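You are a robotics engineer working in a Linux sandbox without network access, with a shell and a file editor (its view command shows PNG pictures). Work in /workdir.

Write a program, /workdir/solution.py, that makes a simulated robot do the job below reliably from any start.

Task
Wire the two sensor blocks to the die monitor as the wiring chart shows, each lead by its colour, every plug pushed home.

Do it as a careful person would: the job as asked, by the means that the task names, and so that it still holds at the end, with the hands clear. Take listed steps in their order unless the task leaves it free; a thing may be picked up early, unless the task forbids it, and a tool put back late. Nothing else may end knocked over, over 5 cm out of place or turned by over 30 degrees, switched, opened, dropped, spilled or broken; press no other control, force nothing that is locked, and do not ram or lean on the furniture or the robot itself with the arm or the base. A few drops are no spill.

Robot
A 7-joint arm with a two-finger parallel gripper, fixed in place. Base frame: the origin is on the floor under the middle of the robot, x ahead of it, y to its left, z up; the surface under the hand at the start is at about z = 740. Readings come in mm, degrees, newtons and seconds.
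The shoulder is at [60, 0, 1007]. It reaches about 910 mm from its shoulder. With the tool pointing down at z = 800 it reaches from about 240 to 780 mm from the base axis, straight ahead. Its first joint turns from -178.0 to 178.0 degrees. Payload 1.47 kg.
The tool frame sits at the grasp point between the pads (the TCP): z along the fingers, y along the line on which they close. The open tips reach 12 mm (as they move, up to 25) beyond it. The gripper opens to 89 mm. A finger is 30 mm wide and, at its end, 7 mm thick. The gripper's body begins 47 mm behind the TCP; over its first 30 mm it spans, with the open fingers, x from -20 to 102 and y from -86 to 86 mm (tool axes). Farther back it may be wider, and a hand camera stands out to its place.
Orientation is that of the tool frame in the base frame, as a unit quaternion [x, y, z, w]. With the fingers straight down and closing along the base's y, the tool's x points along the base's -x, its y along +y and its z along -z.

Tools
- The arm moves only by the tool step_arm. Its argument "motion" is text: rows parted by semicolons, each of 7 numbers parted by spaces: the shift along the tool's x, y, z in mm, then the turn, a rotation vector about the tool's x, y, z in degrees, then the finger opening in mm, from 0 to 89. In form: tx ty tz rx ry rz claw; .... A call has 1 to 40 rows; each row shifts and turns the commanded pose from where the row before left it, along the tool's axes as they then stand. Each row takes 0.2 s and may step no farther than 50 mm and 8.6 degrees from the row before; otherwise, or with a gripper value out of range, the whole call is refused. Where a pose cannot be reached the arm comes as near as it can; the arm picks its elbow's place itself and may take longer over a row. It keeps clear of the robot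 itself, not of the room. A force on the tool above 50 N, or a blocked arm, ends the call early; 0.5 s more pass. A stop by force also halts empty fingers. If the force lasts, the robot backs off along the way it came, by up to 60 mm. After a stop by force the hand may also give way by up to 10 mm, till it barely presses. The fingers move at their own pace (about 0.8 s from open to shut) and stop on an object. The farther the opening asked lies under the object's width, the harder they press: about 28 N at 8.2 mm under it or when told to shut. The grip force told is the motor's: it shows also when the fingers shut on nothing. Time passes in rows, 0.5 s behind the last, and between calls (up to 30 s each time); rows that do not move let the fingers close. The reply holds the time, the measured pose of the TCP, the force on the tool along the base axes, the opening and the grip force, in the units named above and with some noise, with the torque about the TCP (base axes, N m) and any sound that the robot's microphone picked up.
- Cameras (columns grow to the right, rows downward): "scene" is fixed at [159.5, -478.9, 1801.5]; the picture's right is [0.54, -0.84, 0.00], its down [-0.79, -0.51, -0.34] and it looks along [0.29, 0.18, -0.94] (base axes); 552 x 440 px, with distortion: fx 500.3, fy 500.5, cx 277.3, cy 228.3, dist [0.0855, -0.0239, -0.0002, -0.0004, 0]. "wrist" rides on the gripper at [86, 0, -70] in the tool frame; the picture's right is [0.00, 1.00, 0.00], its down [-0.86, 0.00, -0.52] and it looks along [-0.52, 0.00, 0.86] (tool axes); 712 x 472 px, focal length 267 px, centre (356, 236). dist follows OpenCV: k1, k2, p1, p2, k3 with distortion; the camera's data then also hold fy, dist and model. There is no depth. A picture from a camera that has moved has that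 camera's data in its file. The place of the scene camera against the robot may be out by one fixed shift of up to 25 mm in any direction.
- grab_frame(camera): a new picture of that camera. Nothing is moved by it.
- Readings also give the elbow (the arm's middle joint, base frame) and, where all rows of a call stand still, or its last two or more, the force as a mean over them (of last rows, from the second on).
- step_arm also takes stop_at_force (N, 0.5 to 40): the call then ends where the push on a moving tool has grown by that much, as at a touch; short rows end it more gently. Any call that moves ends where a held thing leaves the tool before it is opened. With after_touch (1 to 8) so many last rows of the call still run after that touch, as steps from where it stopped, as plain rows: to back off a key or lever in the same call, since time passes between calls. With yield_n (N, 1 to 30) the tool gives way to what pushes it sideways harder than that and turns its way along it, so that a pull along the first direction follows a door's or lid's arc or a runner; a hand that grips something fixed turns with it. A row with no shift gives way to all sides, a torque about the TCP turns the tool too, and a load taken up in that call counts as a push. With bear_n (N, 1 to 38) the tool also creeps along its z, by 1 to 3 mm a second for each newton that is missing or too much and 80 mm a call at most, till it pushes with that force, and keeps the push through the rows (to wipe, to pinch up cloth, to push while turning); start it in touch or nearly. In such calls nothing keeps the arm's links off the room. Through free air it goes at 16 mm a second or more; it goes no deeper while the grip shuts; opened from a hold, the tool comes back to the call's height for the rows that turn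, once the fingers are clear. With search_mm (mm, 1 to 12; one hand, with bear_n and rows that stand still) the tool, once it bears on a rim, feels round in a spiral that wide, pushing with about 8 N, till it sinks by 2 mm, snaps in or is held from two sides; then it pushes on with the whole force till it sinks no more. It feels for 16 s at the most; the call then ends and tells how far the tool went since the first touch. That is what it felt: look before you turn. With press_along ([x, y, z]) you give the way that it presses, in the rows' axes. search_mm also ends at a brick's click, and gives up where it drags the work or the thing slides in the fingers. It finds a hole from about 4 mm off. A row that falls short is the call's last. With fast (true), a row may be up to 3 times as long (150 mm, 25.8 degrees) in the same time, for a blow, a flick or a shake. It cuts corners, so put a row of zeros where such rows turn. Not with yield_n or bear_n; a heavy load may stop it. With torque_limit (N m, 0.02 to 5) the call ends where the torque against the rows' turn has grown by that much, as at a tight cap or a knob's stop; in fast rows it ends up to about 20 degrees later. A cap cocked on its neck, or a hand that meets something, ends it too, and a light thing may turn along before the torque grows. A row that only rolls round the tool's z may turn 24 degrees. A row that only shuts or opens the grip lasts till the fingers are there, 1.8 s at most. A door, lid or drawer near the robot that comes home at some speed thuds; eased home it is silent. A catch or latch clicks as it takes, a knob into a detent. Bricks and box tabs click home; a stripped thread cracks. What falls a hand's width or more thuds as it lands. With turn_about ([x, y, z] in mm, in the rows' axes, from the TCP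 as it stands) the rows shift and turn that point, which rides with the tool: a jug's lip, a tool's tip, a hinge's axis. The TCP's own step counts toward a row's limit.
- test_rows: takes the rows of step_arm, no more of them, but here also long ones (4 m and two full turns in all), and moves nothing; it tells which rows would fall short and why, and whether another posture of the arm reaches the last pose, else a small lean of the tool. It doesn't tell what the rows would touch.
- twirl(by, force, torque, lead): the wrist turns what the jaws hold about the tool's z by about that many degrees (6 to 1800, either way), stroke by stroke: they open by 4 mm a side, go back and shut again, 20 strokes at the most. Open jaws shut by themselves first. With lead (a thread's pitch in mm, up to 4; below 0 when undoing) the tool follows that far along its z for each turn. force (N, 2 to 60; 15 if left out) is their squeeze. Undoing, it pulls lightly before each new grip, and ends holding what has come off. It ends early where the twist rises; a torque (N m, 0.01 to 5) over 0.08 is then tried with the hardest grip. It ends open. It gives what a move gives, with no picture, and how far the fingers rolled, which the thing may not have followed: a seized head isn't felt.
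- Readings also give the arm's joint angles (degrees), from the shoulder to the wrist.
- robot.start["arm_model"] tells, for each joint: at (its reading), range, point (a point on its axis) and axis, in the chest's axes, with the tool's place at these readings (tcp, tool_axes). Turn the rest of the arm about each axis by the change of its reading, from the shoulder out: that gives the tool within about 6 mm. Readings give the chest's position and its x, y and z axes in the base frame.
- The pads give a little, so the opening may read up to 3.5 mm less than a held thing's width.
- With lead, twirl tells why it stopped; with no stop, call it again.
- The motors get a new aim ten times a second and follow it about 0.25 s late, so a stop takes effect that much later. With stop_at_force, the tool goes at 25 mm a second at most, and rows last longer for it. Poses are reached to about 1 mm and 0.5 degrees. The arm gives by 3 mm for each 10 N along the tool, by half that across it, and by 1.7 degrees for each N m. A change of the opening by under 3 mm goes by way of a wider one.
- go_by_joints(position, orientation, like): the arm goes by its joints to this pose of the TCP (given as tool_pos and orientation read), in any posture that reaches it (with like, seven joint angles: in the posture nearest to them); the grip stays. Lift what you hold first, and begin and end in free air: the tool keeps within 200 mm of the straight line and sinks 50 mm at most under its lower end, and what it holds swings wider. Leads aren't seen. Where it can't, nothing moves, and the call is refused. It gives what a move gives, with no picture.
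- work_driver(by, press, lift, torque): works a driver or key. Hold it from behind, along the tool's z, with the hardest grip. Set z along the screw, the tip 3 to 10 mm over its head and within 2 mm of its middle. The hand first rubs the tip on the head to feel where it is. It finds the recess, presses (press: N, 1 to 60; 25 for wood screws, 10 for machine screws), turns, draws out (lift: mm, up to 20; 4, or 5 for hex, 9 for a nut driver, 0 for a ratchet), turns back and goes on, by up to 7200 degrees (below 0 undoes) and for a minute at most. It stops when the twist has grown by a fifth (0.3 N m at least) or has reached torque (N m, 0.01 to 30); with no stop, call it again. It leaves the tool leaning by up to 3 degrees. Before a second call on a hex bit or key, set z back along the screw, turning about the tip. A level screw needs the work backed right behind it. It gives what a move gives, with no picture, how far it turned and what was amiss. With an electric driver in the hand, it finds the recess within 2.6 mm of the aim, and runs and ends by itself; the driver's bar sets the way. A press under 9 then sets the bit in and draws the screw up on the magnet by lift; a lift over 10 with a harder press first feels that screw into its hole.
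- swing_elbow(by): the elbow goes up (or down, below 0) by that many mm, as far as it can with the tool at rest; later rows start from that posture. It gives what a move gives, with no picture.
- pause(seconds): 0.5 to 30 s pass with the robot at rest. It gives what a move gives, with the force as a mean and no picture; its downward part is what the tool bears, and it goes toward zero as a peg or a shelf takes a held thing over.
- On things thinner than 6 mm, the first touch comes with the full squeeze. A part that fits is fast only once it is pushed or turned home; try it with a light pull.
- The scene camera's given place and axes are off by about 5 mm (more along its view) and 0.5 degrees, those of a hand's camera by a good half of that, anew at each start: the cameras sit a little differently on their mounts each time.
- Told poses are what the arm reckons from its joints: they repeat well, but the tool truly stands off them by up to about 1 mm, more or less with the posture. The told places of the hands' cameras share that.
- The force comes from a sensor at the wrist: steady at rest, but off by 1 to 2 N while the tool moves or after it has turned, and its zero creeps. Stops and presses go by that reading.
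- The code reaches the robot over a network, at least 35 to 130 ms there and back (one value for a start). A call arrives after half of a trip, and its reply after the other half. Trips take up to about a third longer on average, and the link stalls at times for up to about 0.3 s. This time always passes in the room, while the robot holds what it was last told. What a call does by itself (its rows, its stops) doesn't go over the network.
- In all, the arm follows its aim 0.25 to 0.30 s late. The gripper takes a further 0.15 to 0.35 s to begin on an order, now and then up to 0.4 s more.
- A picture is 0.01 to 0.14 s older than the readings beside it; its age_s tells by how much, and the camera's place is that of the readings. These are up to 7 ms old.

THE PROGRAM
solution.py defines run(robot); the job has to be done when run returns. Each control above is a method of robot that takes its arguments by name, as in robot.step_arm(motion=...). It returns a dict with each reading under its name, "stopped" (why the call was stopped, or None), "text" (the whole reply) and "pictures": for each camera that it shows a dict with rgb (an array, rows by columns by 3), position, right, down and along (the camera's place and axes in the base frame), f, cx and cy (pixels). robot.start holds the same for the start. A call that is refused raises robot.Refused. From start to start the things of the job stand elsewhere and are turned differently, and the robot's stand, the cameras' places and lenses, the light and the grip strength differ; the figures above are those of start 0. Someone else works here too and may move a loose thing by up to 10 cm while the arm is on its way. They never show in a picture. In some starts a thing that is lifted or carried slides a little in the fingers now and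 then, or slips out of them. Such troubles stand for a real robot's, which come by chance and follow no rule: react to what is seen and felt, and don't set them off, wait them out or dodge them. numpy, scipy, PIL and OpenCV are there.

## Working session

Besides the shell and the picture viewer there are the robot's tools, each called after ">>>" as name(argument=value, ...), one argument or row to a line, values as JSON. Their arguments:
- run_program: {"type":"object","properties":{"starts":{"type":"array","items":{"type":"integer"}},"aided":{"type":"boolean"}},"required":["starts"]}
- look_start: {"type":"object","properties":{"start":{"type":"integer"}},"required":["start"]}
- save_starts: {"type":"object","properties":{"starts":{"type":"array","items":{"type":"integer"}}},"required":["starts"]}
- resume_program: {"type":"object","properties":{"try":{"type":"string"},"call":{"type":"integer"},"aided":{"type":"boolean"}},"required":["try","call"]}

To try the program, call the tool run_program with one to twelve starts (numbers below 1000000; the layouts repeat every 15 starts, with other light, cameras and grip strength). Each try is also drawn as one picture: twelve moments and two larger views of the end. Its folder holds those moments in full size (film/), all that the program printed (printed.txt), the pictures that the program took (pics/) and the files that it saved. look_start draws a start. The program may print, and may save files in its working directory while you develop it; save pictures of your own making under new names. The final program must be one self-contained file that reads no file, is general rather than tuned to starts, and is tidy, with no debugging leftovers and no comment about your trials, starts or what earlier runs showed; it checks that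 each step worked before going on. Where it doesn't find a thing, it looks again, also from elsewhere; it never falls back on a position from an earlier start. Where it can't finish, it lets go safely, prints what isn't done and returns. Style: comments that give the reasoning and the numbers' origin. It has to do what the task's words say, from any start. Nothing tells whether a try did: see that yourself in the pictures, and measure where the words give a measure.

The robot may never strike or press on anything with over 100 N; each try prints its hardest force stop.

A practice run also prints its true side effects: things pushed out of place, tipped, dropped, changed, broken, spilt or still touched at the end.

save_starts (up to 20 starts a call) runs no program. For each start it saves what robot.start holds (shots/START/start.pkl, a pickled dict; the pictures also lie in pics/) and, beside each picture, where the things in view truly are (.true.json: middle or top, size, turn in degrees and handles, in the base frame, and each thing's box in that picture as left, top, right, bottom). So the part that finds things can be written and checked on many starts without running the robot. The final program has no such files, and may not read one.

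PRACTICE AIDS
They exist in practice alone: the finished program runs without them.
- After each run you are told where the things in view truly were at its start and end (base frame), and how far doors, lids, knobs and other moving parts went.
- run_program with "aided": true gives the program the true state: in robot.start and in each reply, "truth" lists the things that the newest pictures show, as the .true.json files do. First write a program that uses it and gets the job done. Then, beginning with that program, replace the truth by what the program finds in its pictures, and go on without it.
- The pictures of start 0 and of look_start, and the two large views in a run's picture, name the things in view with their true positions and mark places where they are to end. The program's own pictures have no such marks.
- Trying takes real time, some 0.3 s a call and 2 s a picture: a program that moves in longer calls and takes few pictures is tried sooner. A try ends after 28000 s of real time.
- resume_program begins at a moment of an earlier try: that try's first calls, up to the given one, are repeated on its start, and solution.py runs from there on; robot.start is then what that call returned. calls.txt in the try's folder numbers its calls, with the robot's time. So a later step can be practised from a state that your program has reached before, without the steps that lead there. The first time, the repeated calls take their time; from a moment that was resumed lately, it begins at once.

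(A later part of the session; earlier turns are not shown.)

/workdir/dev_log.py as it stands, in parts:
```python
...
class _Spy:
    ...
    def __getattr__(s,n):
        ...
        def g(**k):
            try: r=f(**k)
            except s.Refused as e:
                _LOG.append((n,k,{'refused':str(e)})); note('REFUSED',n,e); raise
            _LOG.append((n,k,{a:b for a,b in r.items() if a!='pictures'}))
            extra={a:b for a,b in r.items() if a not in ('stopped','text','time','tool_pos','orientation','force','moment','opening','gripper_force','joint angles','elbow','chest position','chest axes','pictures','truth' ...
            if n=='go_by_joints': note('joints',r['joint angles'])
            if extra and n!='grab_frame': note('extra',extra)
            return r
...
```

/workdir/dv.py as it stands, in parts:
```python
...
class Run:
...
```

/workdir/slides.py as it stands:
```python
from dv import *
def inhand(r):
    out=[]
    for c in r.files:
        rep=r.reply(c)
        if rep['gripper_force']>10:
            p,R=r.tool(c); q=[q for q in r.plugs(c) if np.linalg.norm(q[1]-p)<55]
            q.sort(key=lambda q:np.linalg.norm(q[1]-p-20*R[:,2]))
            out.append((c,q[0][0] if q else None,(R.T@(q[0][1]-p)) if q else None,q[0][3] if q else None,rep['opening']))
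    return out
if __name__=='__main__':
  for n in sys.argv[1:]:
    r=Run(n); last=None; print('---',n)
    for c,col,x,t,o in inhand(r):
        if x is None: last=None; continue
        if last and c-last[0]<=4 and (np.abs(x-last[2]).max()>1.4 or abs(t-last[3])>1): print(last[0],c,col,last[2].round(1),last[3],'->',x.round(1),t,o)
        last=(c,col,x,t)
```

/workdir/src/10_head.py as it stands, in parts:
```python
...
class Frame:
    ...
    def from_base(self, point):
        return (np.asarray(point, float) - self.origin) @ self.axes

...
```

>>> run_program(
  starts=[12,13,14,15,16,17,18,19,20,24],
  aided=true,
)

```text
start 12: the program ran to its end; ended at 449 s after 281 calls; force stops 0; side effects: none; picture: runs/011_start12/film.png
truly, at the start (base frame, mm): yellow sensor lead middle [223.0, 463.0, 744.0]; yellow plug middle [115.0, 606.0, 747.0], turned 36.0 degrees; yellow plug middle [340.0, 327.0, 747.0], turned -136.0 degrees; red sensor lead middle [211.0, 462.0, 743.0]; red plug middle [73.0, 566.0, 747.0], turned 43.0 degrees; red plug middle [359.0, 368.0, 747.0], turned -128.0 degrees; blue sensor lead middle [283.0, 592.0, 743.0]; blue plug middle [203.0, 752.0, 747.0], turned 27.0 degrees; blue plug middle [363.0, 432.0, 747.0], turned -153.0 degrees; white sensor lead middle [508.0, 136.0, 743.0]; white plug middle [382.0, 263.0, 747.0], turned 45.0 degrees; white plug middle [635.0, 10.0, 747.0], turned -135.0 degrees; orange sensor lead middle [536.0, 279.0, 743.0]; orange plug middle [446.0, 434.0, 747.0], turned 30.0 degrees; orange plug middle [625.0, 124.0, 747.0], turned -150.0 degrees; green sensor lead middle [631.0, 221.0, 743.0]
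truly, at the end (base frame, mm): yellow sensor lead middle [296.0, 493.0, 763.0]; yellow plug middle [319.0, 602.0, 780.0], turned -45.0 degrees; yellow plug middle [425.0, 495.0, 779.0], turned -45.0 degrees; red sensor lead middle [336.0, 446.0, 763.0]; red plug middle [375.0, 545.0, 780.0], turned -45.0 degrees; red plug middle [453.0, 467.0, 779.0], turned -45.0 degrees; blue sensor lead middle [345.0, 449.0, 765.0]; blue plug middle [347.0, 573.0, 780.0], turned -45.0 degrees; blue plug middle [481.0, 439.0, 780.0], turned -45.0 degrees; white sensor lead middle [503.0, 281.0, 769.0]; white plug middle [510.0, 411.0, 780.0], turned -45.0 degrees; white plug middle [616.0, 305.0, 780.0], turned -45.0 degrees; orange sensor lead middle [547.0, 246.0, 768.0]; orange plug middle [538.0, 382.0, 780.0], turned -45.0 degrees; orange plug middle [672.0, 248.0, 780.0], turned -45.0 degrees; green sensor lead middle [547.0, 234.0, 762.0]
Socket 3: no grip: the fingers stood 6 mm short and 3 mm apart.
Socket 3: the plug needs a better grip.
All twelve plugs are home, as the chart shows.

start 13: the program ran to its end; ended at 1024 s after 602 calls; force stops 1, the hardest at 70 N; side effects: none; picture: runs/011_start13/film.png
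truly, at the start (base frame, mm): yellow sensor lead middle [464.0, 445.0, 743.0]; yellow plug middle [329.0, 563.0, 747.0], turned 54.0 degrees; yellow plug middle [577.0, 307.0, 747.0], turned -146.0 degrees; red sensor lead middle [288.0, 468.0, 743.0]; red plug middle [157.0, 589.0, 747.0], turned 47.0 degrees; red plug middle [420.0, 346.0, 747.0], turned -133.0 degrees; blue sensor lead middle [338.0, 512.0, 743.0]; blue plug middle [231.0, 654.0, 747.0], turned 37.0 degrees; blue plug middle [447.0, 371.0, 747.0], turned -142.0 degrees; white sensor lead middle [555.0, 96.0, 743.0]; white plug middle [423.0, 216.0, 747.0], turned 46.0 degrees; white plug middle [678.0, -35.0, 747.0], turned -134.0 degrees; orange sensor lead middle [469.0, 147.0, 748.0]; orange plug middle [345.0, 277.0, 747.0], turned 45.0 degrees; orange plug middle [597.0, 23.0, 747.0], turned -135.0 degrees; green sensor lead middle [604.0, 240.0, 743.0]
truly, at the end (base frame, mm): yellow sensor lead middle [338.0, 450.0, 779.0]; yellow plug middle [353.0, 565.0, 780.0], turned -45.0 degrees; yellow plug middle [460.0, 460.0, 780.0], turned -44.0 degrees; red sensor lead middle [368.0, 418.0, 757.0]; red plug middle [410.0, 509.0, 779.0], turned -47.0 degrees; red plug middle [489.0, 432.0, 780.0], turned -45.0 degrees; blue sensor lead middle [385.0, 430.0, 771.0]; blue plug middle [382.0, 538.0, 781.0], turned 130.0 degrees; blue plug middle [517.0, 404.0, 780.0], turned -45.0 degrees; white sensor lead middle [538.0, 245.0, 772.0]; white plug middle [545.0, 375.0, 780.0], turned -45.0 degrees; white plug middle [651.0, 269.0, 780.0], turned -45.0 degrees; orange sensor lead middle [581.0, 211.0, 772.0]; orange plug middle [573.0, 347.0, 780.0], turned -45.0 degrees; orange plug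 middle [708.0, 213.0, 780.0], turned -45.0 degrees; green sensor lead middle [579.0, 201.0, 765.0]
Socket 1: no grip: the fingers stood 5 mm short and 0 mm apart.
Socket 1: no grip: the fingers stood 1 mm short and 0 mm apart.
Socket 1: no grip: the fingers stood 0 mm short and 0 mm apart.
Socket D: no grip: the fingers stood 11 mm short and 24 mm apart.
Socket D: no grip: the fingers stood 10 mm short and 24 mm apart.
Socket F: the plug needs a better grip.
Socket F: the plug needs a better grip.
Socket 1: no grip: the fingers stood 20 mm short and 24 mm apart.
Socket 1: no grip: the fingers stood 11 mm short and 24 mm apart.
Socket 1: no grip: the fingers stood 17 mm short and 24 mm apart.
Socket B: the plug did not find the hole.
Socket B: the plug did not find the hole.
Socket B: the plug did not snap in.
Socket B: the plug did not snap in.
All twelve plugs are home, as the chart shows.

start 14: the program ran to its end; ended at 408 s after 269 calls; force stops 0; side effects: none; picture: runs/011_start14/film.png
truly, at the start (base frame, mm): yellow sensor lead middle [267.0, 419.0, 743.0]; yellow plug middle [150.0, 554.0, 747.0], turned 41.0 degrees; yellow plug middle [384.0, 284.0, 747.0], turned -139.0 degrees; red sensor lead middle [331.0, 436.0, 743.0]; red plug middle [204.0, 562.0, 747.0], turned 45.0 degrees; red plug middle [458.0, 310.0, 747.0], turned -135.0 degrees; blue sensor lead middle [396.0, 515.0, 743.0]; blue plug middle [291.0, 660.0, 747.0], turned 36.0 degrees; blue plug middle [501.0, 370.0, 747.0], turned -144.0 degrees; white sensor lead middle [587.0, 78.0, 743.0]; white plug middle [450.0, 193.0, 747.0], turned 50.0 degrees; white plug middle [723.0, -38.0, 747.0], turned -130.0 degrees; orange sensor lead middle [654.0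, 87.0, 743.0]; orange plug middle [512.0, 196.0, 747.0], turned 52.0 degrees; orange plug middle [795.0, -23.0, 747.0], turned -128.0 degrees; green sensor lead middle [754.0, 155.0, 743.0]
truly, at the end (base frame, mm): yellow sensor lead middle [366.0, 418.0, 769.0]; yellow plug middle [390.0, 531.0, 780.0], turned -45.0 degrees; yellow plug middle [496.0, 425.0, 780.0], turned -45.0 degrees; red sensor lead middle [404.0, 377.0, 763.0]; red plug middle [446.0, 474.0, 780.0], turned -45.0 degrees; red plug middle [524.0, 397.0, 780.0], turned -45.0 degrees; blue sensor lead middle [415.0, 378.0, 769.0]; blue plug middle [418.0, 503.0, 780.0], turned -45.0 degrees; blue plug middle [552.0, 368.0, 780.0], turned -45.0 degrees; white sensor lead middle [574.0, 210.0, 769.0]; white plug middle [580.0, 340.0, 780.0], turned -45.0 degrees; white plug middle [687.0, 234.0, 780.0], turned -45.0 degrees; orange sensor lead middle [617.0, 175.0, 767.0]; orange plug middle [609.0, 312.0, 779.0], turned -45.0 degrees; orange plug middle [743.0, 177.0, 780.0], turned -45.0 degrees; green sensor lead middle [618.0, 164.0, 762.0]
Socket 3: the plug needs a better grip.
All twelve plugs are home, as the chart shows.

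start 15: the program ran to its end; ended at 403 s after 269 calls; force stops 0; side effects: none; picture: runs/011_start15/film.png
truly, at the start (base frame, mm): yellow sensor lead middle [372.0, -24.0, 743.0]; yellow plug middle [357.0, 154.0, 747.0], turned 5.0 degrees; yellow plug middle [388.0, -202.0, 747.0], turned -175.0 degrees; red sensor lead middle [440.0, 10.0, 743.0]; red plug middle [448.0, 189.0, 747.0], turned -3.0 degrees; red plug middle [431.0, -168.0, 747.0], turned 177.0 degrees; blue sensor lead middle [523.0, 7.0, 743.0]; blue plug middle [508.0, 185.0, 747.0], turned 5.0 degrees; blue plug middle [538.0, -172.0, 747.0], turned -175.0 degrees; white sensor lead middle [467.0, -551.0, 744.0]; white plug middle [405.0, -383.0, 748.0], turned 19.0 degrees; white plug middle [529.0, -718.0, 747.0], turned -160.0 degrees; orange sensor lead middle [436.0, -423.0, 743.0]; orange plug middle [427.0, -244.0, 747.0], turned 3.0 degrees; orange plug middle [446.0, -601.0, 747.0], turned -177.0 degrees; green sensor lead middle [485.0, -496.0, 745.0]
truly, at the end (base frame, mm): yellow sensor lead middle [454.0, -63.0, 770.0]; yellow plug middle [551.0, 0.0, 780.0], turned -90.0 degrees; yellow plug middle [551.0, -150.0, 780.0], turned -90.0 degrees; red sensor lead middle [453.0, -118.0, 762.0]; red plug middle [551.0, -80.0, 780.0], turned -90.0 degrees; red plug middle [551.0, -190.0, 780.0], turned -90.0 degrees; blue sensor lead middle [460.0, -127.0, 768.0]; blue plug middle [551.0, -40.0, 780.0], turned -90.0 degrees; blue plug middle [551.0, -230.0, 780.0], turned -91.0 degrees; white sensor lead middle [455.0, -357.0, 768.0]; white plug middle [551.0, -270.0, 780.0], turned -90.0 degrees; white plug middle [551.0, -420.0, 780.0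], turned -90.0 degrees; orange sensor lead middle [462.0, -414.0, 767.0]; orange plug middle [551.0, -310.0, 780.0], turned -90.0 degrees; orange plug middle [551.0, -500.0, 780.0], turned -90.0 degrees; green sensor lead middle [450.0, -419.0, 771.0]
Socket E: the plug needs a better grip.
All twelve plugs are home, as the chart shows.

start 16: the program ran to its end; ended at 457 s after 293 calls; force stops 0; side effects: none; picture: runs/011_start16/film.png
truly, at the start (base frame, mm): yellow sensor lead middle [240.0, 362.0, 743.0]; yellow plug middle [104.0, 478.0, 747.0], turned 49.0 degrees; yellow plug middle [375.0, 245.0, 747.0], turned -131.0 degrees; red sensor lead middle [302.0, 518.0, 743.0]; red plug middle [168.0, 636.0, 747.0], turned 48.0 degrees; red plug middle [434.0, 398.0, 747.0], turned -133.0 degrees; blue sensor lead middle [344.0, 464.0, 745.0]; blue plug middle [270.0, 627.0, 747.0], turned 23.0 degrees; blue plug middle [421.0, 303.0, 747.0], turned -155.0 degrees; white sensor lead middle [479.0, 79.0, 743.0]; white plug middle [355.0, 208.0, 747.0], turned 44.0 degrees; white plug middle [602.0, -51.0, 747.0], turned -136.0 degrees; orange sensor lead middle [623.0, 70.0, 743.0]; orange plug middle [495.0, 196.0, 747.0], turned 45.0 degrees; orange plug middle [750.0, -55.0, 747.0], turned -135.0 degrees; green sensor lead middle [690.0, 148.0, 743.0]
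truly, at the end (base frame, mm): yellow sensor lead middle [329.0, 384.0, 772.0]; yellow plug middle [354.0, 496.0, 780.0], turned -45.0 degrees; yellow plug middle [460.0, 390.0, 780.0], turned -45.0 degrees; red sensor lead middle [370.0, 346.0, 771.0]; red plug middle [410.0, 439.0, 780.0], turned 135.0 degrees; red plug middle [489.0, 361.0, 780.0], turned 135.0 degrees; blue sensor lead middle [381.0, 340.0, 767.0]; blue plug middle [382.0, 467.0, 780.0], turned -44.0 degrees; blue plug middle [517.0, 333.0, 780.0], turned -45.0 degrees; white sensor lead middle [539.0, 175.0, 769.0]; white plug middle [545.0, 305.0, 780.0], turned -45.0 degrees; white plug middle [651.0, 199.0, 780.0], turned -45.0 degrees; orange sensor lead middle [582.0, 140.0, 767.0]; orange plug middle [573.0, 276.0, 780.0], turned -45.0 degrees; orange plug middle [708.0, 142.0, 780.0], turned -45.0 degrees; green sensor lead middle [583.0, 128.0, 762.0]
Socket 2: the plug needs a better grip.
Socket 3: the plug needs a better grip.
All twelve plugs are home, as the chart shows.

start 17: the program ran to its end; ended at 424 s after 271 calls; force stops 0; side effects: none; picture: runs/011_start17/film.png
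truly, at the start (base frame, mm): yellow sensor lead middle [254.0, 435.0, 743.0]; yellow plug middle [120.0, 553.0, 747.0], turned 49.0 degrees; yellow plug middle [389.0, 317.0, 747.0], turned -131.0 degrees; red sensor lead middle [416.0, 458.0, 743.0]; red plug middle [283.0, 577.0, 747.0], turned 48.0 degrees; red plug middle [550.0, 339.0, 747.0], turned -132.0 degrees; blue sensor lead middle [347.0, 575.0, 743.0]; blue plug middle [252.0, 727.0, 747.0], turned 32.0 degrees; blue plug middle [442.0, 424.0, 747.0], turned -148.0 degrees; white sensor lead middle [687.0, 125.0, 743.0]; white plug middle [556.0, 246.0, 747.0], turned 47.0 degrees; white plug middle [817.0, 1.0, 747.0], turned -134.0 degrees; orange sensor lead middle [573.0, 101.0, 743.0]; orange plug middle [471.0, 248.0, 747.0], turned 35.0 degrees; orange plug middle [676.0, -46.0, 747.0], turned -145.0 degrees; green sensor lead middle [574.0, 248.0, 743.0]
truly, at the end (base frame, mm): yellow sensor lead middle [332.0, 452.0, 765.0]; yellow plug middle [354.0, 566.0, 780.0], turned -45.0 degrees; yellow plug middle [460.0, 460.0, 779.0], turned -45.0 degrees; red sensor lead middle [369.0, 424.0, 757.0]; red plug middle [411.0, 510.0, 779.0], turned -45.0 degrees; red plug middle [489.0, 432.0, 780.0], turned -45.0 degrees; blue sensor lead middle [380.0, 419.0, 765.0]; blue plug middle [382.0, 538.0, 780.0], turned -45.0 degrees; blue plug middle [517.0, 404.0, 779.0], turned -45.0 degrees; white sensor lead middle [542.0, 245.0, 767.0]; white plug middle [545.0, 375.0, 780.0], turned -45.0 degrees; white plug middle [651.0, 269.0, 780.0], turned -45.0 degrees; orange sensor lead middle [579.0, 236.0, 803.0]; orange plug middle [573.0, 347.0, 780.0], turned -44.0 degrees; orange plug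 middle [707.0, 213.0, 779.0], turned 134.0 degrees; green sensor lead middle [572.0, 214.0, 765.0]
Socket B: the plug needs a better grip.
All twelve plugs are home, as the chart shows.

start 18: the program ran to its end; ended at 411 s after 269 calls; force stops 0; side effects: none; picture: runs/011_start18/film.png
truly, at the start (base frame, mm): yellow sensor lead middle [274.0, 202.0, 743.0]; yellow plug middle [147.0, 328.0, 747.0], turned 45.0 degrees; yellow plug middle [401.0, 76.0, 747.0], turned -135.0 degrees; red sensor lead middle [313.0, 260.0, 743.0]; red plug middle [193.0, 393.0, 747.0], turned 42.0 degrees; red plug middle [433.0, 128.0, 747.0], turned -138.0 degrees; blue sensor lead middle [353.0, 359.0, 743.0]; blue plug middle [215.0, 472.0, 747.0], turned 51.0 degrees; blue plug middle [491.0, 246.0, 747.0], turned -129.0 degrees; white sensor lead middle [648.0, -108.0, 743.0]; white plug middle [529.0, 25.0, 747.0], turned 42.0 degrees; white plug middle [767.0, -242.0, 747.0], turned -138.0 degrees; orange sensor lead middle [736.0, 25.0, 743.0]; orange plug middle [609.0, 150.0, 747.0], turned 46.0 degrees; orange plug middle [864.0, -100.0, 747.0], turned -134.0 degrees; green sensor lead middle [612.0, -9.0, 743.0]
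truly, at the end (base frame, mm): yellow sensor lead middle [366.0, 276.0, 768.0]; yellow plug middle [390.0, 390.0, 780.0], turned -45.0 degrees; yellow plug middle [496.0, 283.0, 779.0], turned -45.0 degrees; red sensor lead middle [404.0, 235.0, 762.0]; red plug middle [446.0, 333.0, 780.0], turned -45.0 degrees; red plug middle [524.0, 255.0, 780.0], turned -45.0 degrees; blue sensor lead middle [416.0, 236.0, 768.0]; blue plug middle [418.0, 361.0, 780.0], turned -45.0 degrees; blue plug middle [552.0, 227.0, 780.0], turned -45.0 degrees; white sensor lead middle [574.0, 68.0, 768.0]; white plug middle [580.0, 198.0, 779.0], turned -45.0 degrees; white plug middle [687.0, 93.0, 780.0], turned -45.0 degrees; orange sensor lead middle [618.0, 34.0, 768.0]; orange plug middle [609.0, 170.0, 780.0], turned -45.0 degrees; orange plug middle [743.0, 36.0, 780.0], turned -45.0 degrees; green sensor lead middle [617.0, 22.0, 763.0]
Socket 5: the plug needs a better grip.
All twelve plugs are home, as the chart shows.

start 19: the program ran to its end; ended at 464 s after 303 calls; force stops 0; side effects: none; picture: runs/011_start19/film.png
truly, at the start (base frame, mm): yellow sensor lead middle [121.0, 552.0, 744.0]; yellow plug middle [-8.0, 677.0, 747.0], turned 43.0 degrees; yellow plug middle [235.0, 415.0, 747.0], turned -137.0 degrees; red sensor lead middle [178.0, 502.0, 743.0]; red plug middle [36.0, 612.0, 747.0], turned 52.0 degrees; red plug middle [319.0, 393.0, 747.0], turned -128.0 degrees; blue sensor lead middle [295.0, 540.0, 743.0]; blue plug middle [176.0, 674.0, 747.0], turned 42.0 degrees; blue plug middle [414.0, 406.0, 747.0], turned -138.0 degrees; white sensor lead middle [465.0, 118.0, 743.0]; white plug middle [327.0, 232.0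, 747.0], turned 50.0 degrees; white plug middle [602.0, 3.0, 747.0], turned -130.0 degrees; orange sensor lead middle [399.0, 170.0, 744.0]; orange plug middle [270.0, 292.0, 747.0], turned 44.0 degrees; orange plug middle [521.0, 36.0, 747.0], turned -136.0 degrees; green sensor lead middle [645.0, 239.0, 743.0]
truly, at the end (base frame, mm): yellow sensor lead middle [225.0, 488.0, 767.0]; yellow plug middle [248.0, 602.0, 780.0], turned -45.0 degrees; yellow plug middle [354.0, 496.0, 780.0], turned -45.0 degrees; red sensor lead middle [262.0, 446.0, 769.0]; red plug middle [305.0, 545.0, 780.0], turned -45.0 degrees; red plug middle [383.0, 467.0, 780.0], turned -45.0 degrees; blue sensor lead middle [274.0, 449.0, 765.0]; blue plug middle [276.0, 573.0, 780.0], turned -45.0 degrees; blue plug middle [411.0, 439.0, 780.0], turned -45.0 degrees; white sensor lead middle [433.0, 280.0, 770.0]; white plug middle [439.0, 411.0, 780.0], turned -45.0 degrees; white plug middle [545.0, 305.0, 780.0], turned -45.0 degrees; orange sensor lead middle [477.0, 245.0, 768.0]; orange plug middle [467.0, 382.0, 780.0], turned -45.0 degrees; orange plug middle [602.0, 248.0, 780.0], turned -45.0 degrees; green sensor lead middle [471.0, 238.0, 761.0]
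Socket 6: the plug needs a better grip.
Socket D: the plug needs a better grip.
Socket D: the plug needs a better grip.
All twelve plugs are home, as the chart shows.

start 20: the program ran to its end; ended at 412 s after 269 calls; force stops 0; side effects: none; picture: runs/011_start20/film.png
truly, at the start (base frame, mm): yellow sensor lead middle [203.0, 468.0, 743.0]; yellow plug middle [88.0, 605.0, 747.0], turned 40.0 degrees; yellow plug middle [318.0, 331.0, 747.0], turned -140.0 degrees; red sensor lead middle [237.0, 513.0, 743.0]; red plug middle [128.0, 655.0, 747.0], turned 37.0 degrees; red plug middle [345.0, 371.0, 747.0], turned -143.0 degrees; blue sensor lead middle [288.0, 545.0, 743.0]; blue plug middle [172.0, 681.0, 747.0], turned 40.0 degrees; blue plug middle [403.0, 408.0, 747.0], turned -140.0 degrees; white sensor lead middle [635.0, 129.0, 743.0]; white plug middle [477.0, 214.0, 747.0], turned 62.0 degrees; white plug middle [792.0, 45.0, 747.0], turned -118.0 degrees; orange sensor lead middle [580.0, 286.0, 743.0]; orange plug middle [456.0, 415.0, 747.0], turned 44.0 degrees; orange plug middle [703.0, 157.0, 747.0], turned -136.0 degrees; green sensor lead middle [668.0, 225.0, 744.0]
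truly, at the end (base frame, mm): yellow sensor lead middle [295.0, 488.0, 769.0]; yellow plug middle [319.0, 602.0, 780.0], turned -45.0 degrees; yellow plug middle [425.0, 496.0, 780.0], turned -45.0 degrees; red sensor lead middle [332.0, 452.0, 764.0]; red plug middle [375.0, 545.0, 780.0], turned -45.0 degrees; red plug middle [453.0, 467.0, 780.0], turned -45.0 degrees; blue sensor lead middle [344.0, 448.0, 769.0]; blue plug middle [347.0, 573.0, 780.0], turned -45.0 degrees; blue plug middle [481.0, 439.0, 780.0], turned -45.0 degrees; white sensor lead middle [504.0, 280.0, 767.0]; white plug middle [510.0, 410.0, 779.0], turned -45.0 degrees; white plug middle [616.0, 305.0, 780.0], turned -45.0 degrees; orange sensor lead middle [548.0, 247.0, 767.0]; orange plug middle [538.0, 382.0, 780.0], turned -45.0 degrees; orange plug middle [672.0, 248.0, 780.0], turned -45.0 degrees; green sensor lead middle [548.0, 234.0, 764.0]
Socket E: the plug needs a better grip.
All twelve plugs are home, as the chart shows.

start 24: the program ran to its end; ended at 431 s after 286 calls; force stops 0; side effects: none; picture: runs/011_start24/film.png
truly, at the start (base frame, mm): yellow sensor lead middle [279.0, 365.0, 743.0]; yellow plug middle [165.0, 502.0, 747.0], turned 40.0 degrees; yellow plug middle [394.0, 228.0, 747.0], turned -140.0 degrees; red sensor lead middle [347.0, 550.0, 743.0]; red plug middle [217.0, 673.0, 747.0], turned 47.0 degrees; red plug middle [477.0, 427.0, 747.0], turned -133.0 degrees; blue sensor lead middle [350.0, 447.0, 743.0]; blue plug middle [229.0, 578.0, 747.0], turned 43.0 degrees; blue plug middle [472.0, 315.0, 747.0], turned -137.0 degrees; white sensor lead middle [619.0, 43.0, 743.0]; white plug middle [489.0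, 166.0, 747.0], turned 46.0 degrees; white plug middle [748.0, -80.0, 747.0], turned -134.0 degrees; orange sensor lead middle [684.0, 150.0, 745.0]; orange plug middle [526.0, 237.0, 747.0], turned 57.0 degrees; orange plug middle [846.0, 74.0, 747.0], turned -115.0 degrees; green sensor lead middle [690.0, 142.0, 743.0]
truly, at the end (base frame, mm): yellow sensor lead middle [366.0, 418.0, 769.0]; yellow plug middle [390.0, 531.0, 780.0], turned -45.0 degrees; yellow plug middle [496.0, 425.0, 780.0], turned -45.0 degrees; red sensor lead middle [404.0, 376.0, 765.0]; red plug middle [446.0, 475.0, 780.0], turned -45.0 degrees; red plug middle [524.0, 397.0, 780.0], turned -45.0 degrees; blue sensor lead middle [415.0, 378.0, 768.0]; blue plug middle [418.0, 503.0, 780.0], turned -45.0 degrees; blue plug middle [552.0, 368.0, 780.0], turned -45.0 degrees; white sensor lead middle [574.0, 210.0, 768.0]; white plug middle [580.0, 340.0, 780.0], turned -45.0 degrees; white plug middle [687.0, 234.0, 780.0], turned -45.0 degrees; orange sensor lead middle [618.0, 175.0, 767.0]; orange plug middle [609.0, 312.0, 780.0], turned -45.0 degrees; orange plug middle [743.0, 178.0, 780.0], turned -45.0 degrees; green sensor lead middle [618.0, 163.0, 764.0]
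Socket 2: the plug needs a better grip.
Socket C: the plug needs a better grip.
All twelve plugs are home, as the chart shows.
```

```bash
cd /workdir; grep -v -e joints -e ' option' runs/011_start13/notes.txt | cut -c1-190 | head -150
```

```text
 16 frame [539.8 399.3 741.0] 45.1 [0.29 0.63 -3.15 -0.03 -0.08 -0.02] (12 9 4 7 4 7)
 18 == plug 6 green
 21 close (green [-45.4 9.96 7.50] 85.1 0.93) (0.64 [-48.3 10.2 28.1 85.1 0.00 -8.00] 24)
 25 width 14.4 short 0.61 27.9
 26 hold [0.28 0.00 20.4 0.28] 0
 29 held 14.4 [0.28 0.00 20.4 0.28] [0.24 0.32 17.3 5.10] [-0.18 0.32 0.00]
 32 pushed [18.9 -0.25 0.60 0.26 -0.40 0.54] [-1.06 -0.07 -0.30] snap 14.4
 37 == plug 3 blue
 40 close (blue [-84.8 57.6 7.50] -97.9 0.91) (0.00 [-84.8 57.6 27.0 -97.9 0.00 0.00] 24)
 44 width 13.9 short 0.71 27.8
 45 hold [0.12 0.00 19.9 0.10] 0
 48 held 13.9 [0.12 0.00 19.9 0.10] [-1.13 0.47 20.0 -0.29] [-1.25 0.47 -0.23]
 51 pushed [18.8 0.67 0.70 -0.00 -0.42 0.18] [-0.71 0.14 -0.60] snap 13.9
 56 == plug 2 red
 59 close (red [-123.8 58.8 7.50] -88.3 0.94) (0.00 [-123.8 58.8 27.0 -88.3 0.00 0.00] 24)
 63 width 13.9 short 0.31 27.7
 64 hold [0.16 0.00 19.8 -0.04] 0
 67 held 13.9 [0.16 0.00 19.8 -0.04] [-0.91 0.49 20.0 -0.62] [-1.07 0.49 -0.22]
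 70 pushed [19.1 -1.17 0.60 -0.00 -0.70 0.41] [-3.39 -0.28 1.10] snap 13.9
 75 == plug 5 orange
 78 close (orange [-225.3 41.5 7.50] 89.7 0.95) (0.00 [-225.3 41.5 27.0 89.7 0.00 0.00] 24)
 82 width 13.9 short 0.80 28.7
 83 hold [-0.48 0.00 19.9 0.42] 0
 86 held 13.9 [-0.48 0.00 19.9 0.42] [-1.54 -0.13 19.3 2.45] [-1.09 -0.13 0.66]
 89 pushed [18.8 0.95 0.30 0.11 -0.45 -0.19] [-0.49 0.21 -0.70] snap 13.9
 94 == plug 4 white
 97 close (white [-213.6 -56.6 7.50] 89.9 0.97) (0.00 [-213.6 -56.6 27.0 89.9 0.00 0.00] 24)
101 width 14.8 short 0.55 28.6
102 hold [-0.03 0.00 19.8 -0.11] 0
105 held 14.8 [-0.03 0.00 19.8 -0.11] [-2.47 -0.28 19.9 -0.03] [-2.45 -0.28 0.08]
108 pushed [21.0 0.87 0.50 0.25 -0.59 0.37] [-1.20 1.77 -0.20] snap 14.8
117 tug 1 [-40.0 -80.0 2.40] [-32.0 126.0 2.40] [-100.0 192.8 2.40] (3.44 [-37.5 135.1 27.4 -78.0 0.00 8.00] 24)
123 width 0.00 short 4.50 22.3
123 TROUBLE 1 no grip: the fingers stood 5 mm short and 0 mm apart
132 tug 1 [-40.0 -80.0 2.40] [-34.0 140.0 2.40] [-100.0 204.3 2.40] (4.54 [-39.4 144.0 28.0 90.0 0.00 -12.0] 20)
138 width 0.00 short 0.92 22.2
138 TROUBLE 1 no grip: the fingers stood 1 mm short and 0 mm apart
147 tug 1 [-40.0 -80.0 2.40] [-26.0 106.0 2.40] [-100.0 175.8 2.40] (5.90 [-36.0 118.5 31.0 -66.0 20.0 8.00] 24)
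153 width 0.00 short 0.44 23.1
153 TROUBLE 1 no grip: the fingers stood 0 mm short and 0 mm apart
158 == plug C red
161 close (red [-148.8 329.8 7.50] 86.3 0.96) (0.00 [-148.8 329.8 27.0 86.3 0.00 0.00] 24)
165 width 14.4 short 1.33 27.8
166 hold [-0.13 0.00 20.3 0.10] 0
169 held 14.8 [-0.13 0.00 20.3 0.10] [-1.16 0.47 20.2 0.56] [-1.04 0.47 0.18]
172 pushed [19.9 0.45 0.50 -0.15 -0.32 0.13] [-0.92 0.07 -0.80] snap 14.4
177 == plug B blue
180 close (blue [-85.7 289.5 7.50] 70.8 0.97) (0.00 [-85.7 289.5 27.0 70.8 0.00 0.00] 24)
184 width 14.8 short 1.20 27.2
185 hold [-0.53 0.00 19.8 0.12] 0
188 held 14.8 [-0.53 0.00 19.8 0.12] [-1.52 -0.10 19.8 0.62] [-0.99 -0.10 0.27]
191 pushed [18.5 -0.04 -0.50 -0.00 -0.36 0.03] [-0.71 -0.14 -0.10] snap 14.8
196 == plug A yellow
199 close (yellow [-32.4 255.1 7.50] 99.1 0.94) (5.75 [-38.4 254.1 28.7 99.1 0.00 -16.0] 20)
203 width 14.8 short 0.55 28.2
204 hold [-0.48 0.00 21.8 0.06] 0
207 held 14.8 [-0.48 0.00 21.8 0.06] [-1.44 0.49 22.1 -2.37] [-0.99 0.49 -1.30]
210 pushed [19.5 -0.32 -0.40 0.00 -0.81 -0.16] [-0.21 -0.21 -0.50] snap 14.8
215 == plug E green
218 close (green [-83.1 -325.3 7.50] -54.5 0.95) (0.00 [-83.1 -325.3 27.0 -54.5 0.00 0.00] 24)
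222 width 14.8 short 0.70 28.1
223 hold [0.79 0.00 20.1 0.00] 0
226 held 14.8 [0.79 0.00 20.1 0.00] [0.19 0.35 19.6 0.14] [-0.60 0.35 -0.46]
229 pushed [18.7 -0.39 -0.70 -0.00 -0.36 0.03] [-0.21 -0.07 -1.10] snap 14.8
234 == plug D white
237 close (white [-208.3 -276.5 7.50] -104.3 0.97) (17.1 [-203.8 -259.1 27.0 -104.3 0.00 0.00] 24)
239 width 24 short 11.3 0.00
239 TROUBLE D no grip: the fingers stood 11 mm short and 24 mm apart
244 == plug D white
247 close (white [-207.7 -276.2 7.50] -104.5 0.95) (19.8 [-201.8 -259.1 27.6 -104.5 0.00 -4.00] 24)
249 width 24 short 9.85 0.20
249 TROUBLE D no grip: the fingers stood 10 mm short and 24 mm apart
254 == plug F orange
257 close (orange [-229.5 -282.4 7.50] -104.6 0.94) (17.4 [-234.6 -301.7 27.0 -104.6 0.00 0.00] 24)
261 width 14.8 short 0.28 28.1
262 hold [-19.9 0.00 19.4 0.21] 0
266 set down [-179.5 -282.4 7.50] [0.33 0.00 4.90 -0.05 -0.23 0.26] 14.8
266 TROUBLE F the plug needs a better grip
271 == plug F orange
274 close (orange [-185.2 -282.6 7.50] -89.2 0.96) (7.44 [-184.9 -302.6 27.0 -89.2 0.00 0.00] 24)
278 width 14.8 short 0.49 27.9
279 hold [-20.3 0.00 19.7 -0.08] 0
283 set down [-145.2 -262.6 7.50] [0.66 -0.24 0.07 0.06 0.11 0.04] 14.8
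283 TROUBLE F the plug needs a better grip
288 == plug D white
291 close (white [-211.0 -272.1 7.50] -102.4 0.96) (0.04 [-211.0 -272.1 27.0 -102.4 0.00 0.00] 24)
295 width 14.8 short 0.73 27.8
296 hold [-0.43 0.00 19.7 -0.15] 0
299 held 14.4 [-0.43 0.00 19.7 -0.15] [-2.74 0.45 19.7 0.31] [-2.31 0.45 0.26]
302 pushed [21.7 -0.97 -0.30 0.10 -0.74 0.31] [-3.11 0.29 0.80] snap 14.4
307 == plug F orange
310 close (orange [-158.6 -269.9 7.50] -70.2 0.95) (0.00 [-158.6 -269.9 27.0 -70.2 0.00 0.00] 24)
314 width 14.8 short 0.41 27.7
315 hold [-0.32 0.00 19.5 0.09] 0
318 held 14.8 [-0.32 0.00 19.5 0.09] [-1.17 0.51 20.0 -0.27] [-0.85 0.51 0.27]
321 pushed [19.0 -0.96 0.10 -0.21 -0.55 0.48] [-1.41 0.14 0.30] snap 14.4
330 tug 1 [-49.4 -26.1 7.50] [-70.0 84.0 2.40] [-107.1 154.9 2.40] (0.50 [-70.5 89.0 25.0 -84.0 0.00 0.00] 24)
336 width 3.60 short 0.47 27.8
337 tugged [-106.8 158.8 37.8] None 3.60
346 tug 1 [-70.7 2.38 7.50] [-86.0 112.0 2.40] [-124.5 182.1 2.40] (0.00 [-86.0 112.0 25.0 -78.0 0.00 0.00] 24)
352 width 3.60 short 1.33 28.1
353 tugged [-123.2 181.7 38.1] None 3.60
356 extra {'stops so far': '1, the hardest at 70 N'}
357 extra {'stops so far': '1, the hardest at 70 N'}
358 == plug 1 yellow
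359 extra {'stops so far': '1, the hardest at 70 N'}
360 extra {'stops so far': '1, the hardest at 70 N'}
361 close (yellow [-84.8 35.1 7.50] -60.3 0.95) (3.49 [-86.1 34.4 27.6 -60.3 0.00 4.00] 24)
362 extra {'stops so far': '1, the hardest at 70 N'}
363 extra {'stops so far': '1, the hardest at 70 N'}
363 width 24 short 20.3 0.00
363 TROUBLE 1 no grip: the fingers stood 20 mm short and 24 mm apart
364 extra {'stops so far': '1, the hardest at 70 N'}
365 extra {'stops so far': '1, the hardest at 70 N'}
366 extra {'stops so far': '1, the hardest at 70 N'}
367 extra {'stops so far': '1, the hardest at 70 N'}
368 == plug 1 yellow
369 extra {'stops so far': '1, the hardest at 70 N'}
370 extra {'stops so far': '1, the hardest at 70 N'}
371 close (yellow [-86.4 34.8 7.50] -57.8 0.96) (6.16 [-94.2 41.7 28.1 -57.8 0.00 8.00] 24)
372 extra {'stops so far': '1, the hardest at 70 N'}
373 extra {'stops so far': '1, the hardest at 70 N'}
373 width 24 short 11.2 0.10
373 TROUBLE 1 no grip: the fingers stood 11 mm short and 24 mm apart
374 extra {'stops so far': '1, the hardest at 70 N'}
375 extra {'stops so far': '1, the hardest at 70 N'}
376 extra {'stops so far': '1, the hardest at 70 N'}
377 extra {'stops so far': '1, the hardest at 70 N'}
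378 == plug 1 yellow
379 extra {'stops so far': '1, the hardest at 70 N'}
380 extra {'stops so far': '1, the hardest at 70 N'}
381 close (yellow [-86.3 34.5 7.50] -58.2 0.96) (8.55 [-87.5 33.8 27.6 -58.2 0.00 4.00] 24)
382 extra {'stops so far': '1, the hardest at 70 N'}
383 extra {'stops so far': '1, the hardest at 70 N'}
383 width 24 short 17.2 0.00
383 TROUBLE 1 no grip: the fingers stood 17 mm short and 24 mm apart
384 extra {'stops so far': '1, the hardest at 70 N'}
385 extra {'stops so far': '1, the hardest at 70 N'}
386 extra {'stops so far': '1, the hardest at 70 N'}
387 extra {'stops so far': '1, the hardest at 70 N'}
388 == plug 1 yellow
389 extra {'stops so far': '1, the hardest at 70 N'}
390 extra {'stops so far': '1, the hardest at 70 N'}
391 close (yellow [-86.0 34.5 7.50] -58.4 0.96) (10.5 [-97.9 48.4 28.1 -58.4 0.00 8.00] 24)
392 extra {'stops so far': '1, the hardest at 70 N'}
393 extra {'stops so far': '1, the hardest at 70 N'}
394 extra {'stops so far': '1, the hardest at 70 N'}
395 extra {'stops so far': '1, the hardest at 70 N'}
395 width 13.9 short 1.02 27.3
396 hold [17.8 0.00 22.2 0.19] 0
```

```bash
cd /workdir && python slides.py 011_start{12,13,14,15,16,17,18,19,20,24} | cut -c1-150; grep -h -c felt runs/011*/notes.txt | tr '\n' ' '
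```

```text
--- 011_start12
--- 011_start13
83 86 orange [ 9.7 -0.7 21.5] 91 -> [10.3  1.3 21.4] 91 13.9
185 188 blue [ 9.5  0.4 21.3] 90 -> [11.   0.9 20.7] 90 14.8
204 207 yellow [ 9.4 -0.3 23.2] 91 -> [10.   1.3 23.1] 91 14.8
315 318 orange [11.3  1.5 21. ] 90 -> [ 9.8  0.9 20.3] 90 14.8
527 530 blue [12.6  0.8 18.2] 73 -> [11.2  1.2 18.7] 73 13.7
--- 011_start14
119 122 orange [11.2 -1.  21.6] 91 -> [10.9  0.5 21.3] 91 13.9
--- 011_start15
83 86 orange [12.4  0.5 20.8] 91 -> [11.4 -1.  20.9] 91 14.1
102 105 white [11.6  1.  19.5] 89 -> [11.8 -1.2 19.4] 89 14.4
197 200 white [12.4 -1.5 24.8] 91 -> [13.8 -0.8 24.9] 91 14.1
252 255 orange [ 9.5 -0.8 20.1] 90 -> [11.  -1.4 19.8] 90 14.4
--- 011_start16
--- 011_start17
28 31 blue [ 4.2 -0.8 22.7] 91 -> [ 4.4  1.  21.8] 91 14.7
66 69 yellow [ 8.9 -0.2 20.7] 91 -> [ 9.1  0.1 20.1] 94 14.7
104 107 orange [12.7  0.8 20.2] 91 -> [13.2 -0.  20.1] 93 14.1
142 145 red [12.1  0.4 20.8] 91 -> [13.1 -0.6 20.2] 94 14.1
178 181 yellow [11.8  0.5 20.3] 90 -> [13.2 -0.1 19.1] 90 14.4
254 257 orange [ 9.2  0.1 20.9] 90 -> [ 9.1  0.3 20.3] 92 14.7
--- 011_start18
62 65 orange [11.8  0.6 20.5] 91 -> [11.9 -1.  20.6] 91 14.1
138 141 white [10.2  0.7 21.1] 91 -> [10.2 -0.4 20.9] 93 14.8
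214 217 white [10.9 -1.  20.5] 90 -> [12.4 -0.6 19.6] 90 14.4
--- 011_start19
81 84 yellow [12.3  0.7 21.5] 91 -> [12.2 -0.8 21.6] 91 14.1
--- 011_start20
--- 011_start24
138 141 white [ 8.5 -0.2 20.6] 91 -> [ 7.7 -0.6 19.7] 94 14.9
0 6 0 0 1 0 0 0 0 0 
```

```bash
cd /workdir && sed -i "s/and 'joints allow' not in a/and 'joints allow' not in a and 'stops so far' not in a/" dev_log.py; grep -v -e joints -e ' option' -e extra runs/011_start13/notes.txt | cut -c1-170 | awk '$1>=396'; python - <<'E'
from dv import *
r=Run('011_start13')
for c in (353,354,355,356):
    n,k,rep=r.log[c-1]; print(c,n,str(k)[:150],r.frame.from_base(rep['tool_pos']).round(),rep['force'],rep['opening'],rep['stopped'])
E
python dv.py 011_start13 f 18 113 237 346 358 361
```

```text
396 hold [17.8 0.00 22.2 0.19] 0
399 held 14.4 [17.8 0.00 22.2 0.19] [16.2 0.49 22.4 -0.54] [-1.65 0.49 -0.22]
402 pushed [20.4 -0.61 -1.90 -0.15 -1.28 -0.09] [-1.56 -0.42 -0.90] snap 13.9
409 gaps ((4 0.28) (5 0.10) (6 0.27) (D 0.26) (E 0.31) (F 0.04))
413 gaps ((A 1.04) (B 3.32) (C 0.63) (1 0.46) (2 0.03) (3 3.16))
419 width 14.8 short 0.59 28.2
420 pushed [4.10 0.27 -0.60 0.15 -0.45 -0.19] [-0.71 0.43 0.30] None 14.4
424 felt [3.89 0.75 0.43] None
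428 set down [-130.0 210.0 7.50] [1.50 -0.02 3.53 -0.09 0.45 0.19] 14.4
428 TROUBLE B the plug did not find the hole
437 width 14.4 short 0.73 27.7
438 pushed [2.83 -0.15 -0.80 0.10 -0.59 0.37] [-0.07 1.77 -0.20] None 14.4
442 felt [4.55 1.03 0.53] stopped in row 3: it sank and bears again, or is held from two sides; the commanded pose is now the measured one
445 pushed [13.5 -0.67 -0.80 -0.11 -0.87 0.61] [-0.71 -0.56 -0.40] snap 14.4
450 == plug B blue
453 close (blue [-112.9 208.7 7.50] -6.35 0.88) (2.31 [-112.9 208.7 27.0 -6.35 0.00 0.00] 24)
457 width 14.8 short 2.60 27.8
458 hold [0.53 0.00 21.5 -0.11] 0
461 held 14.8 [0.53 0.00 21.5 -0.11] [4.69 -0.10 22.2 4.12] [4.06 -0.10 3.35]
464 pushed [10.9 -0.31 0.60 -0.11 -0.04 -0.10] [-0.92 -0.21 -0.40] None 14.4
468 felt [-1.51 0.81 0.27] None
472 set down [-132.9 168.7 7.50] [0.09 0.00 1.90 0.02 0.22 -0.08] 14.4
472 TROUBLE B the plug did not find the hole
477 == plug B blue
480 close (blue [-129.8 171.5 7.50] -12.4 0.84) (0.87 [-125.9 170.6 27.0 -12.4 0.00 0.00] 24)
484 width 14.4 short 1.52 27.8
485 hold [-4.34 0.00 20.9 0.33] 0
488 held 14.4 [-4.34 0.00 20.9 0.33] [-6.74 0.15 23.6 -0.52] [-2.40 0.15 2.18]
491 pushed [8.28 0.90 -0.30 0.11 -0.33 -0.48] [-1.49 -0.07 0.10] None 14.4
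495 felt [-2.45 -0.24 4.30] stopped in row 3: it sank and bears again, or is held from two sides; the commanded pose is now the measured one
498 pushed [13.7 -0.31 0.40 -0.00 -0.66 -0.10] [-3.54 -0.56 0.70] None 14.4
501 pushed [14.8 -0.24 -0.20 -0.05 -0.52 -0.03] [-1.49 -0.07 -0.10] None 14.4
504 pushed [12.2 -0.10 -0.70 0.10 -0.68 0.16] [-1.63 -0.35 -1.40] None 14.4
507 pushed [15.1 0.60 -0.40 0.10 -0.26 -0.03] [-1.13 -0.42 -0.40] None 14.4
510 pushed [11.9 0.26 -0.50 0.24 -0.32 0.15] [-4.24 0.15 2.90] None 14.4
514 set down [-99.8 141.5 7.50] [-0.71 0.18 -0.20 0.25 0.11 -0.13] 14.4
514 TROUBLE B the plug did not snap in
519 == plug B blue
522 close (blue [-102.5 167.4 7.50] -61.3 0.90) (0.16 [-103.8 166.7 27.6 -61.3 0.00 4.00] 24)
526 width 13.7 short 1.06 27.9
527 hold [0.81 0.00 20.7 0.22] 0
530 held 13.7 [0.81 0.00 20.7 0.22] [-1.52 0.32 20.9 3.41] [-2.40 0.32 2.18]
533 pushed [9.12 0.76 -0.90 -0.00 -0.51 -0.04] [-1.77 0.07 0.10] None 13.7
537 felt [0.61 0.51 6.09] stopped in row 3: it sank and bears again, or is held from two sides; the commanded pose is now the measured one
540 pushed [13.7 0.40 -2.10 -0.00 -1.02 -0.07] [-0.92 0.21 -2.80] None 13.7
543 pushed [13.7 -0.03 -1.80 -0.11 -0.66 -0.09] [-2.26 -0.42 -2.20] None 13.7
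546 pushed [12.2 -0.59 -2.20 -0.09 -1.26 -0.35] [-1.06 -0.07 -0.50] None 13.7
549 pushed [15.7 -0.74 -2.70 -0.16 -0.56 -0.13] [0.00 0.28 -2.90] None 13.7
552 pushed [10.2 -0.73 -1.70 -0.19 -0.60 -0.27] [-2.33 -0.49 -1.70] None 13.7
556 set down [-92.5 157.4 7.50] [0.70 0.12 0.59 -0.30 0.05 -0.31] 13.7
556 TROUBLE B the plug did not snap in
561 == plug B blue
564 close (blue [-91.3 159.2 7.50] -66.6 0.99) (0.89 [-94.0 158.1 28.1 -66.6 0.00 8.00] 24)
568 width 14.8 short 0.17 28.0
569 hold [0.22 0.00 20.7 -0.23] 0
572 held 14.8 [0.22 0.00 20.7 -0.23] [-1.64 0.30 19.4 4.39] [-1.96 0.30 1.61]
575 pushed [9.33 -0.16 0.70 -0.15 -0.47 0.07] [-4.46 -0.49 2.40] None 14.8
579 felt [0.48 -0.67 2.39] stopped in row 3: it sank and bears again, or is held from two sides; the commanded pose is now the measured one
582 pushed [12.6 0.26 0.70 0.00 -0.15 -0.06] [-1.84 -0.28 -0.50] None 14.8
585 pushed [14.9 0.68 0.30 0.00 -0.11 0.04] [-0.85 0.00 -1.20] None 14.8
588 pushed [13.1 0.61 -0.70 0.10 -0.72 0.06] [-1.98 0.85 -0.50] None 14.8
591 pushed [19.7 0.31 0.30 0.00 0.00 0.00] [-1.13 0.43 -0.90] snap 14.8
598 gaps ((4 0.21) (5 -0.03) (6 0.22) (D 0.21) (E 0.22) (F -0.01))
602 gaps ((A 1.63) (B -0.26) (C 1.43) (1 0.23) (2 0.23) (3 0.57))
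353 step_arm {'motion': '0.000 0.000 -4.000 0.000 0.000 0.000 0.000; -0.000 -0.000 -4.000 0.000 0.000 0.000 0.000; 0.000 0.000 -4.000 0.000 0.000 0.000 0.000; -4.7 [-123.  182.   38.] [3.0, -0.2, -0.6] 3.6 None
354 step_arm {'motion': '0.000 0.000 0.000 0.000 0.000 0.000 24.000; 0.000 0.000 0.000 0.000 0.000 0.000 24.000'} [-119.  181.   40.] [8.2, 6.0, -1.5] 22.8 None
355 step_arm {'motion': '0.000 -0.000 -17.500 0.000 0.000 0.000 24.000; -0.000 0.000 -17.500 0.000 0.000 0.000 24.000; 0.000 0.000 -17.500 0.000 0.000 0.000 24.000 [-115.  178.   98.] [24.8, 23.1, -26.6] 18.4 None
356 step_arm {'motion': '-1.905 1.929 -35.873 -0.041 -0.347 -0.416 89.000; -2.136 1.940 -35.859 -0.044 -0.347 -0.416 89.000'} [-110.  173.  109.] [10.0, 4.2, -6.9] 25.9 stopped in row 2: the force on the tool passed its limit at 70 N (the readings are from after the stop); the commanded pose is now the measured one
```

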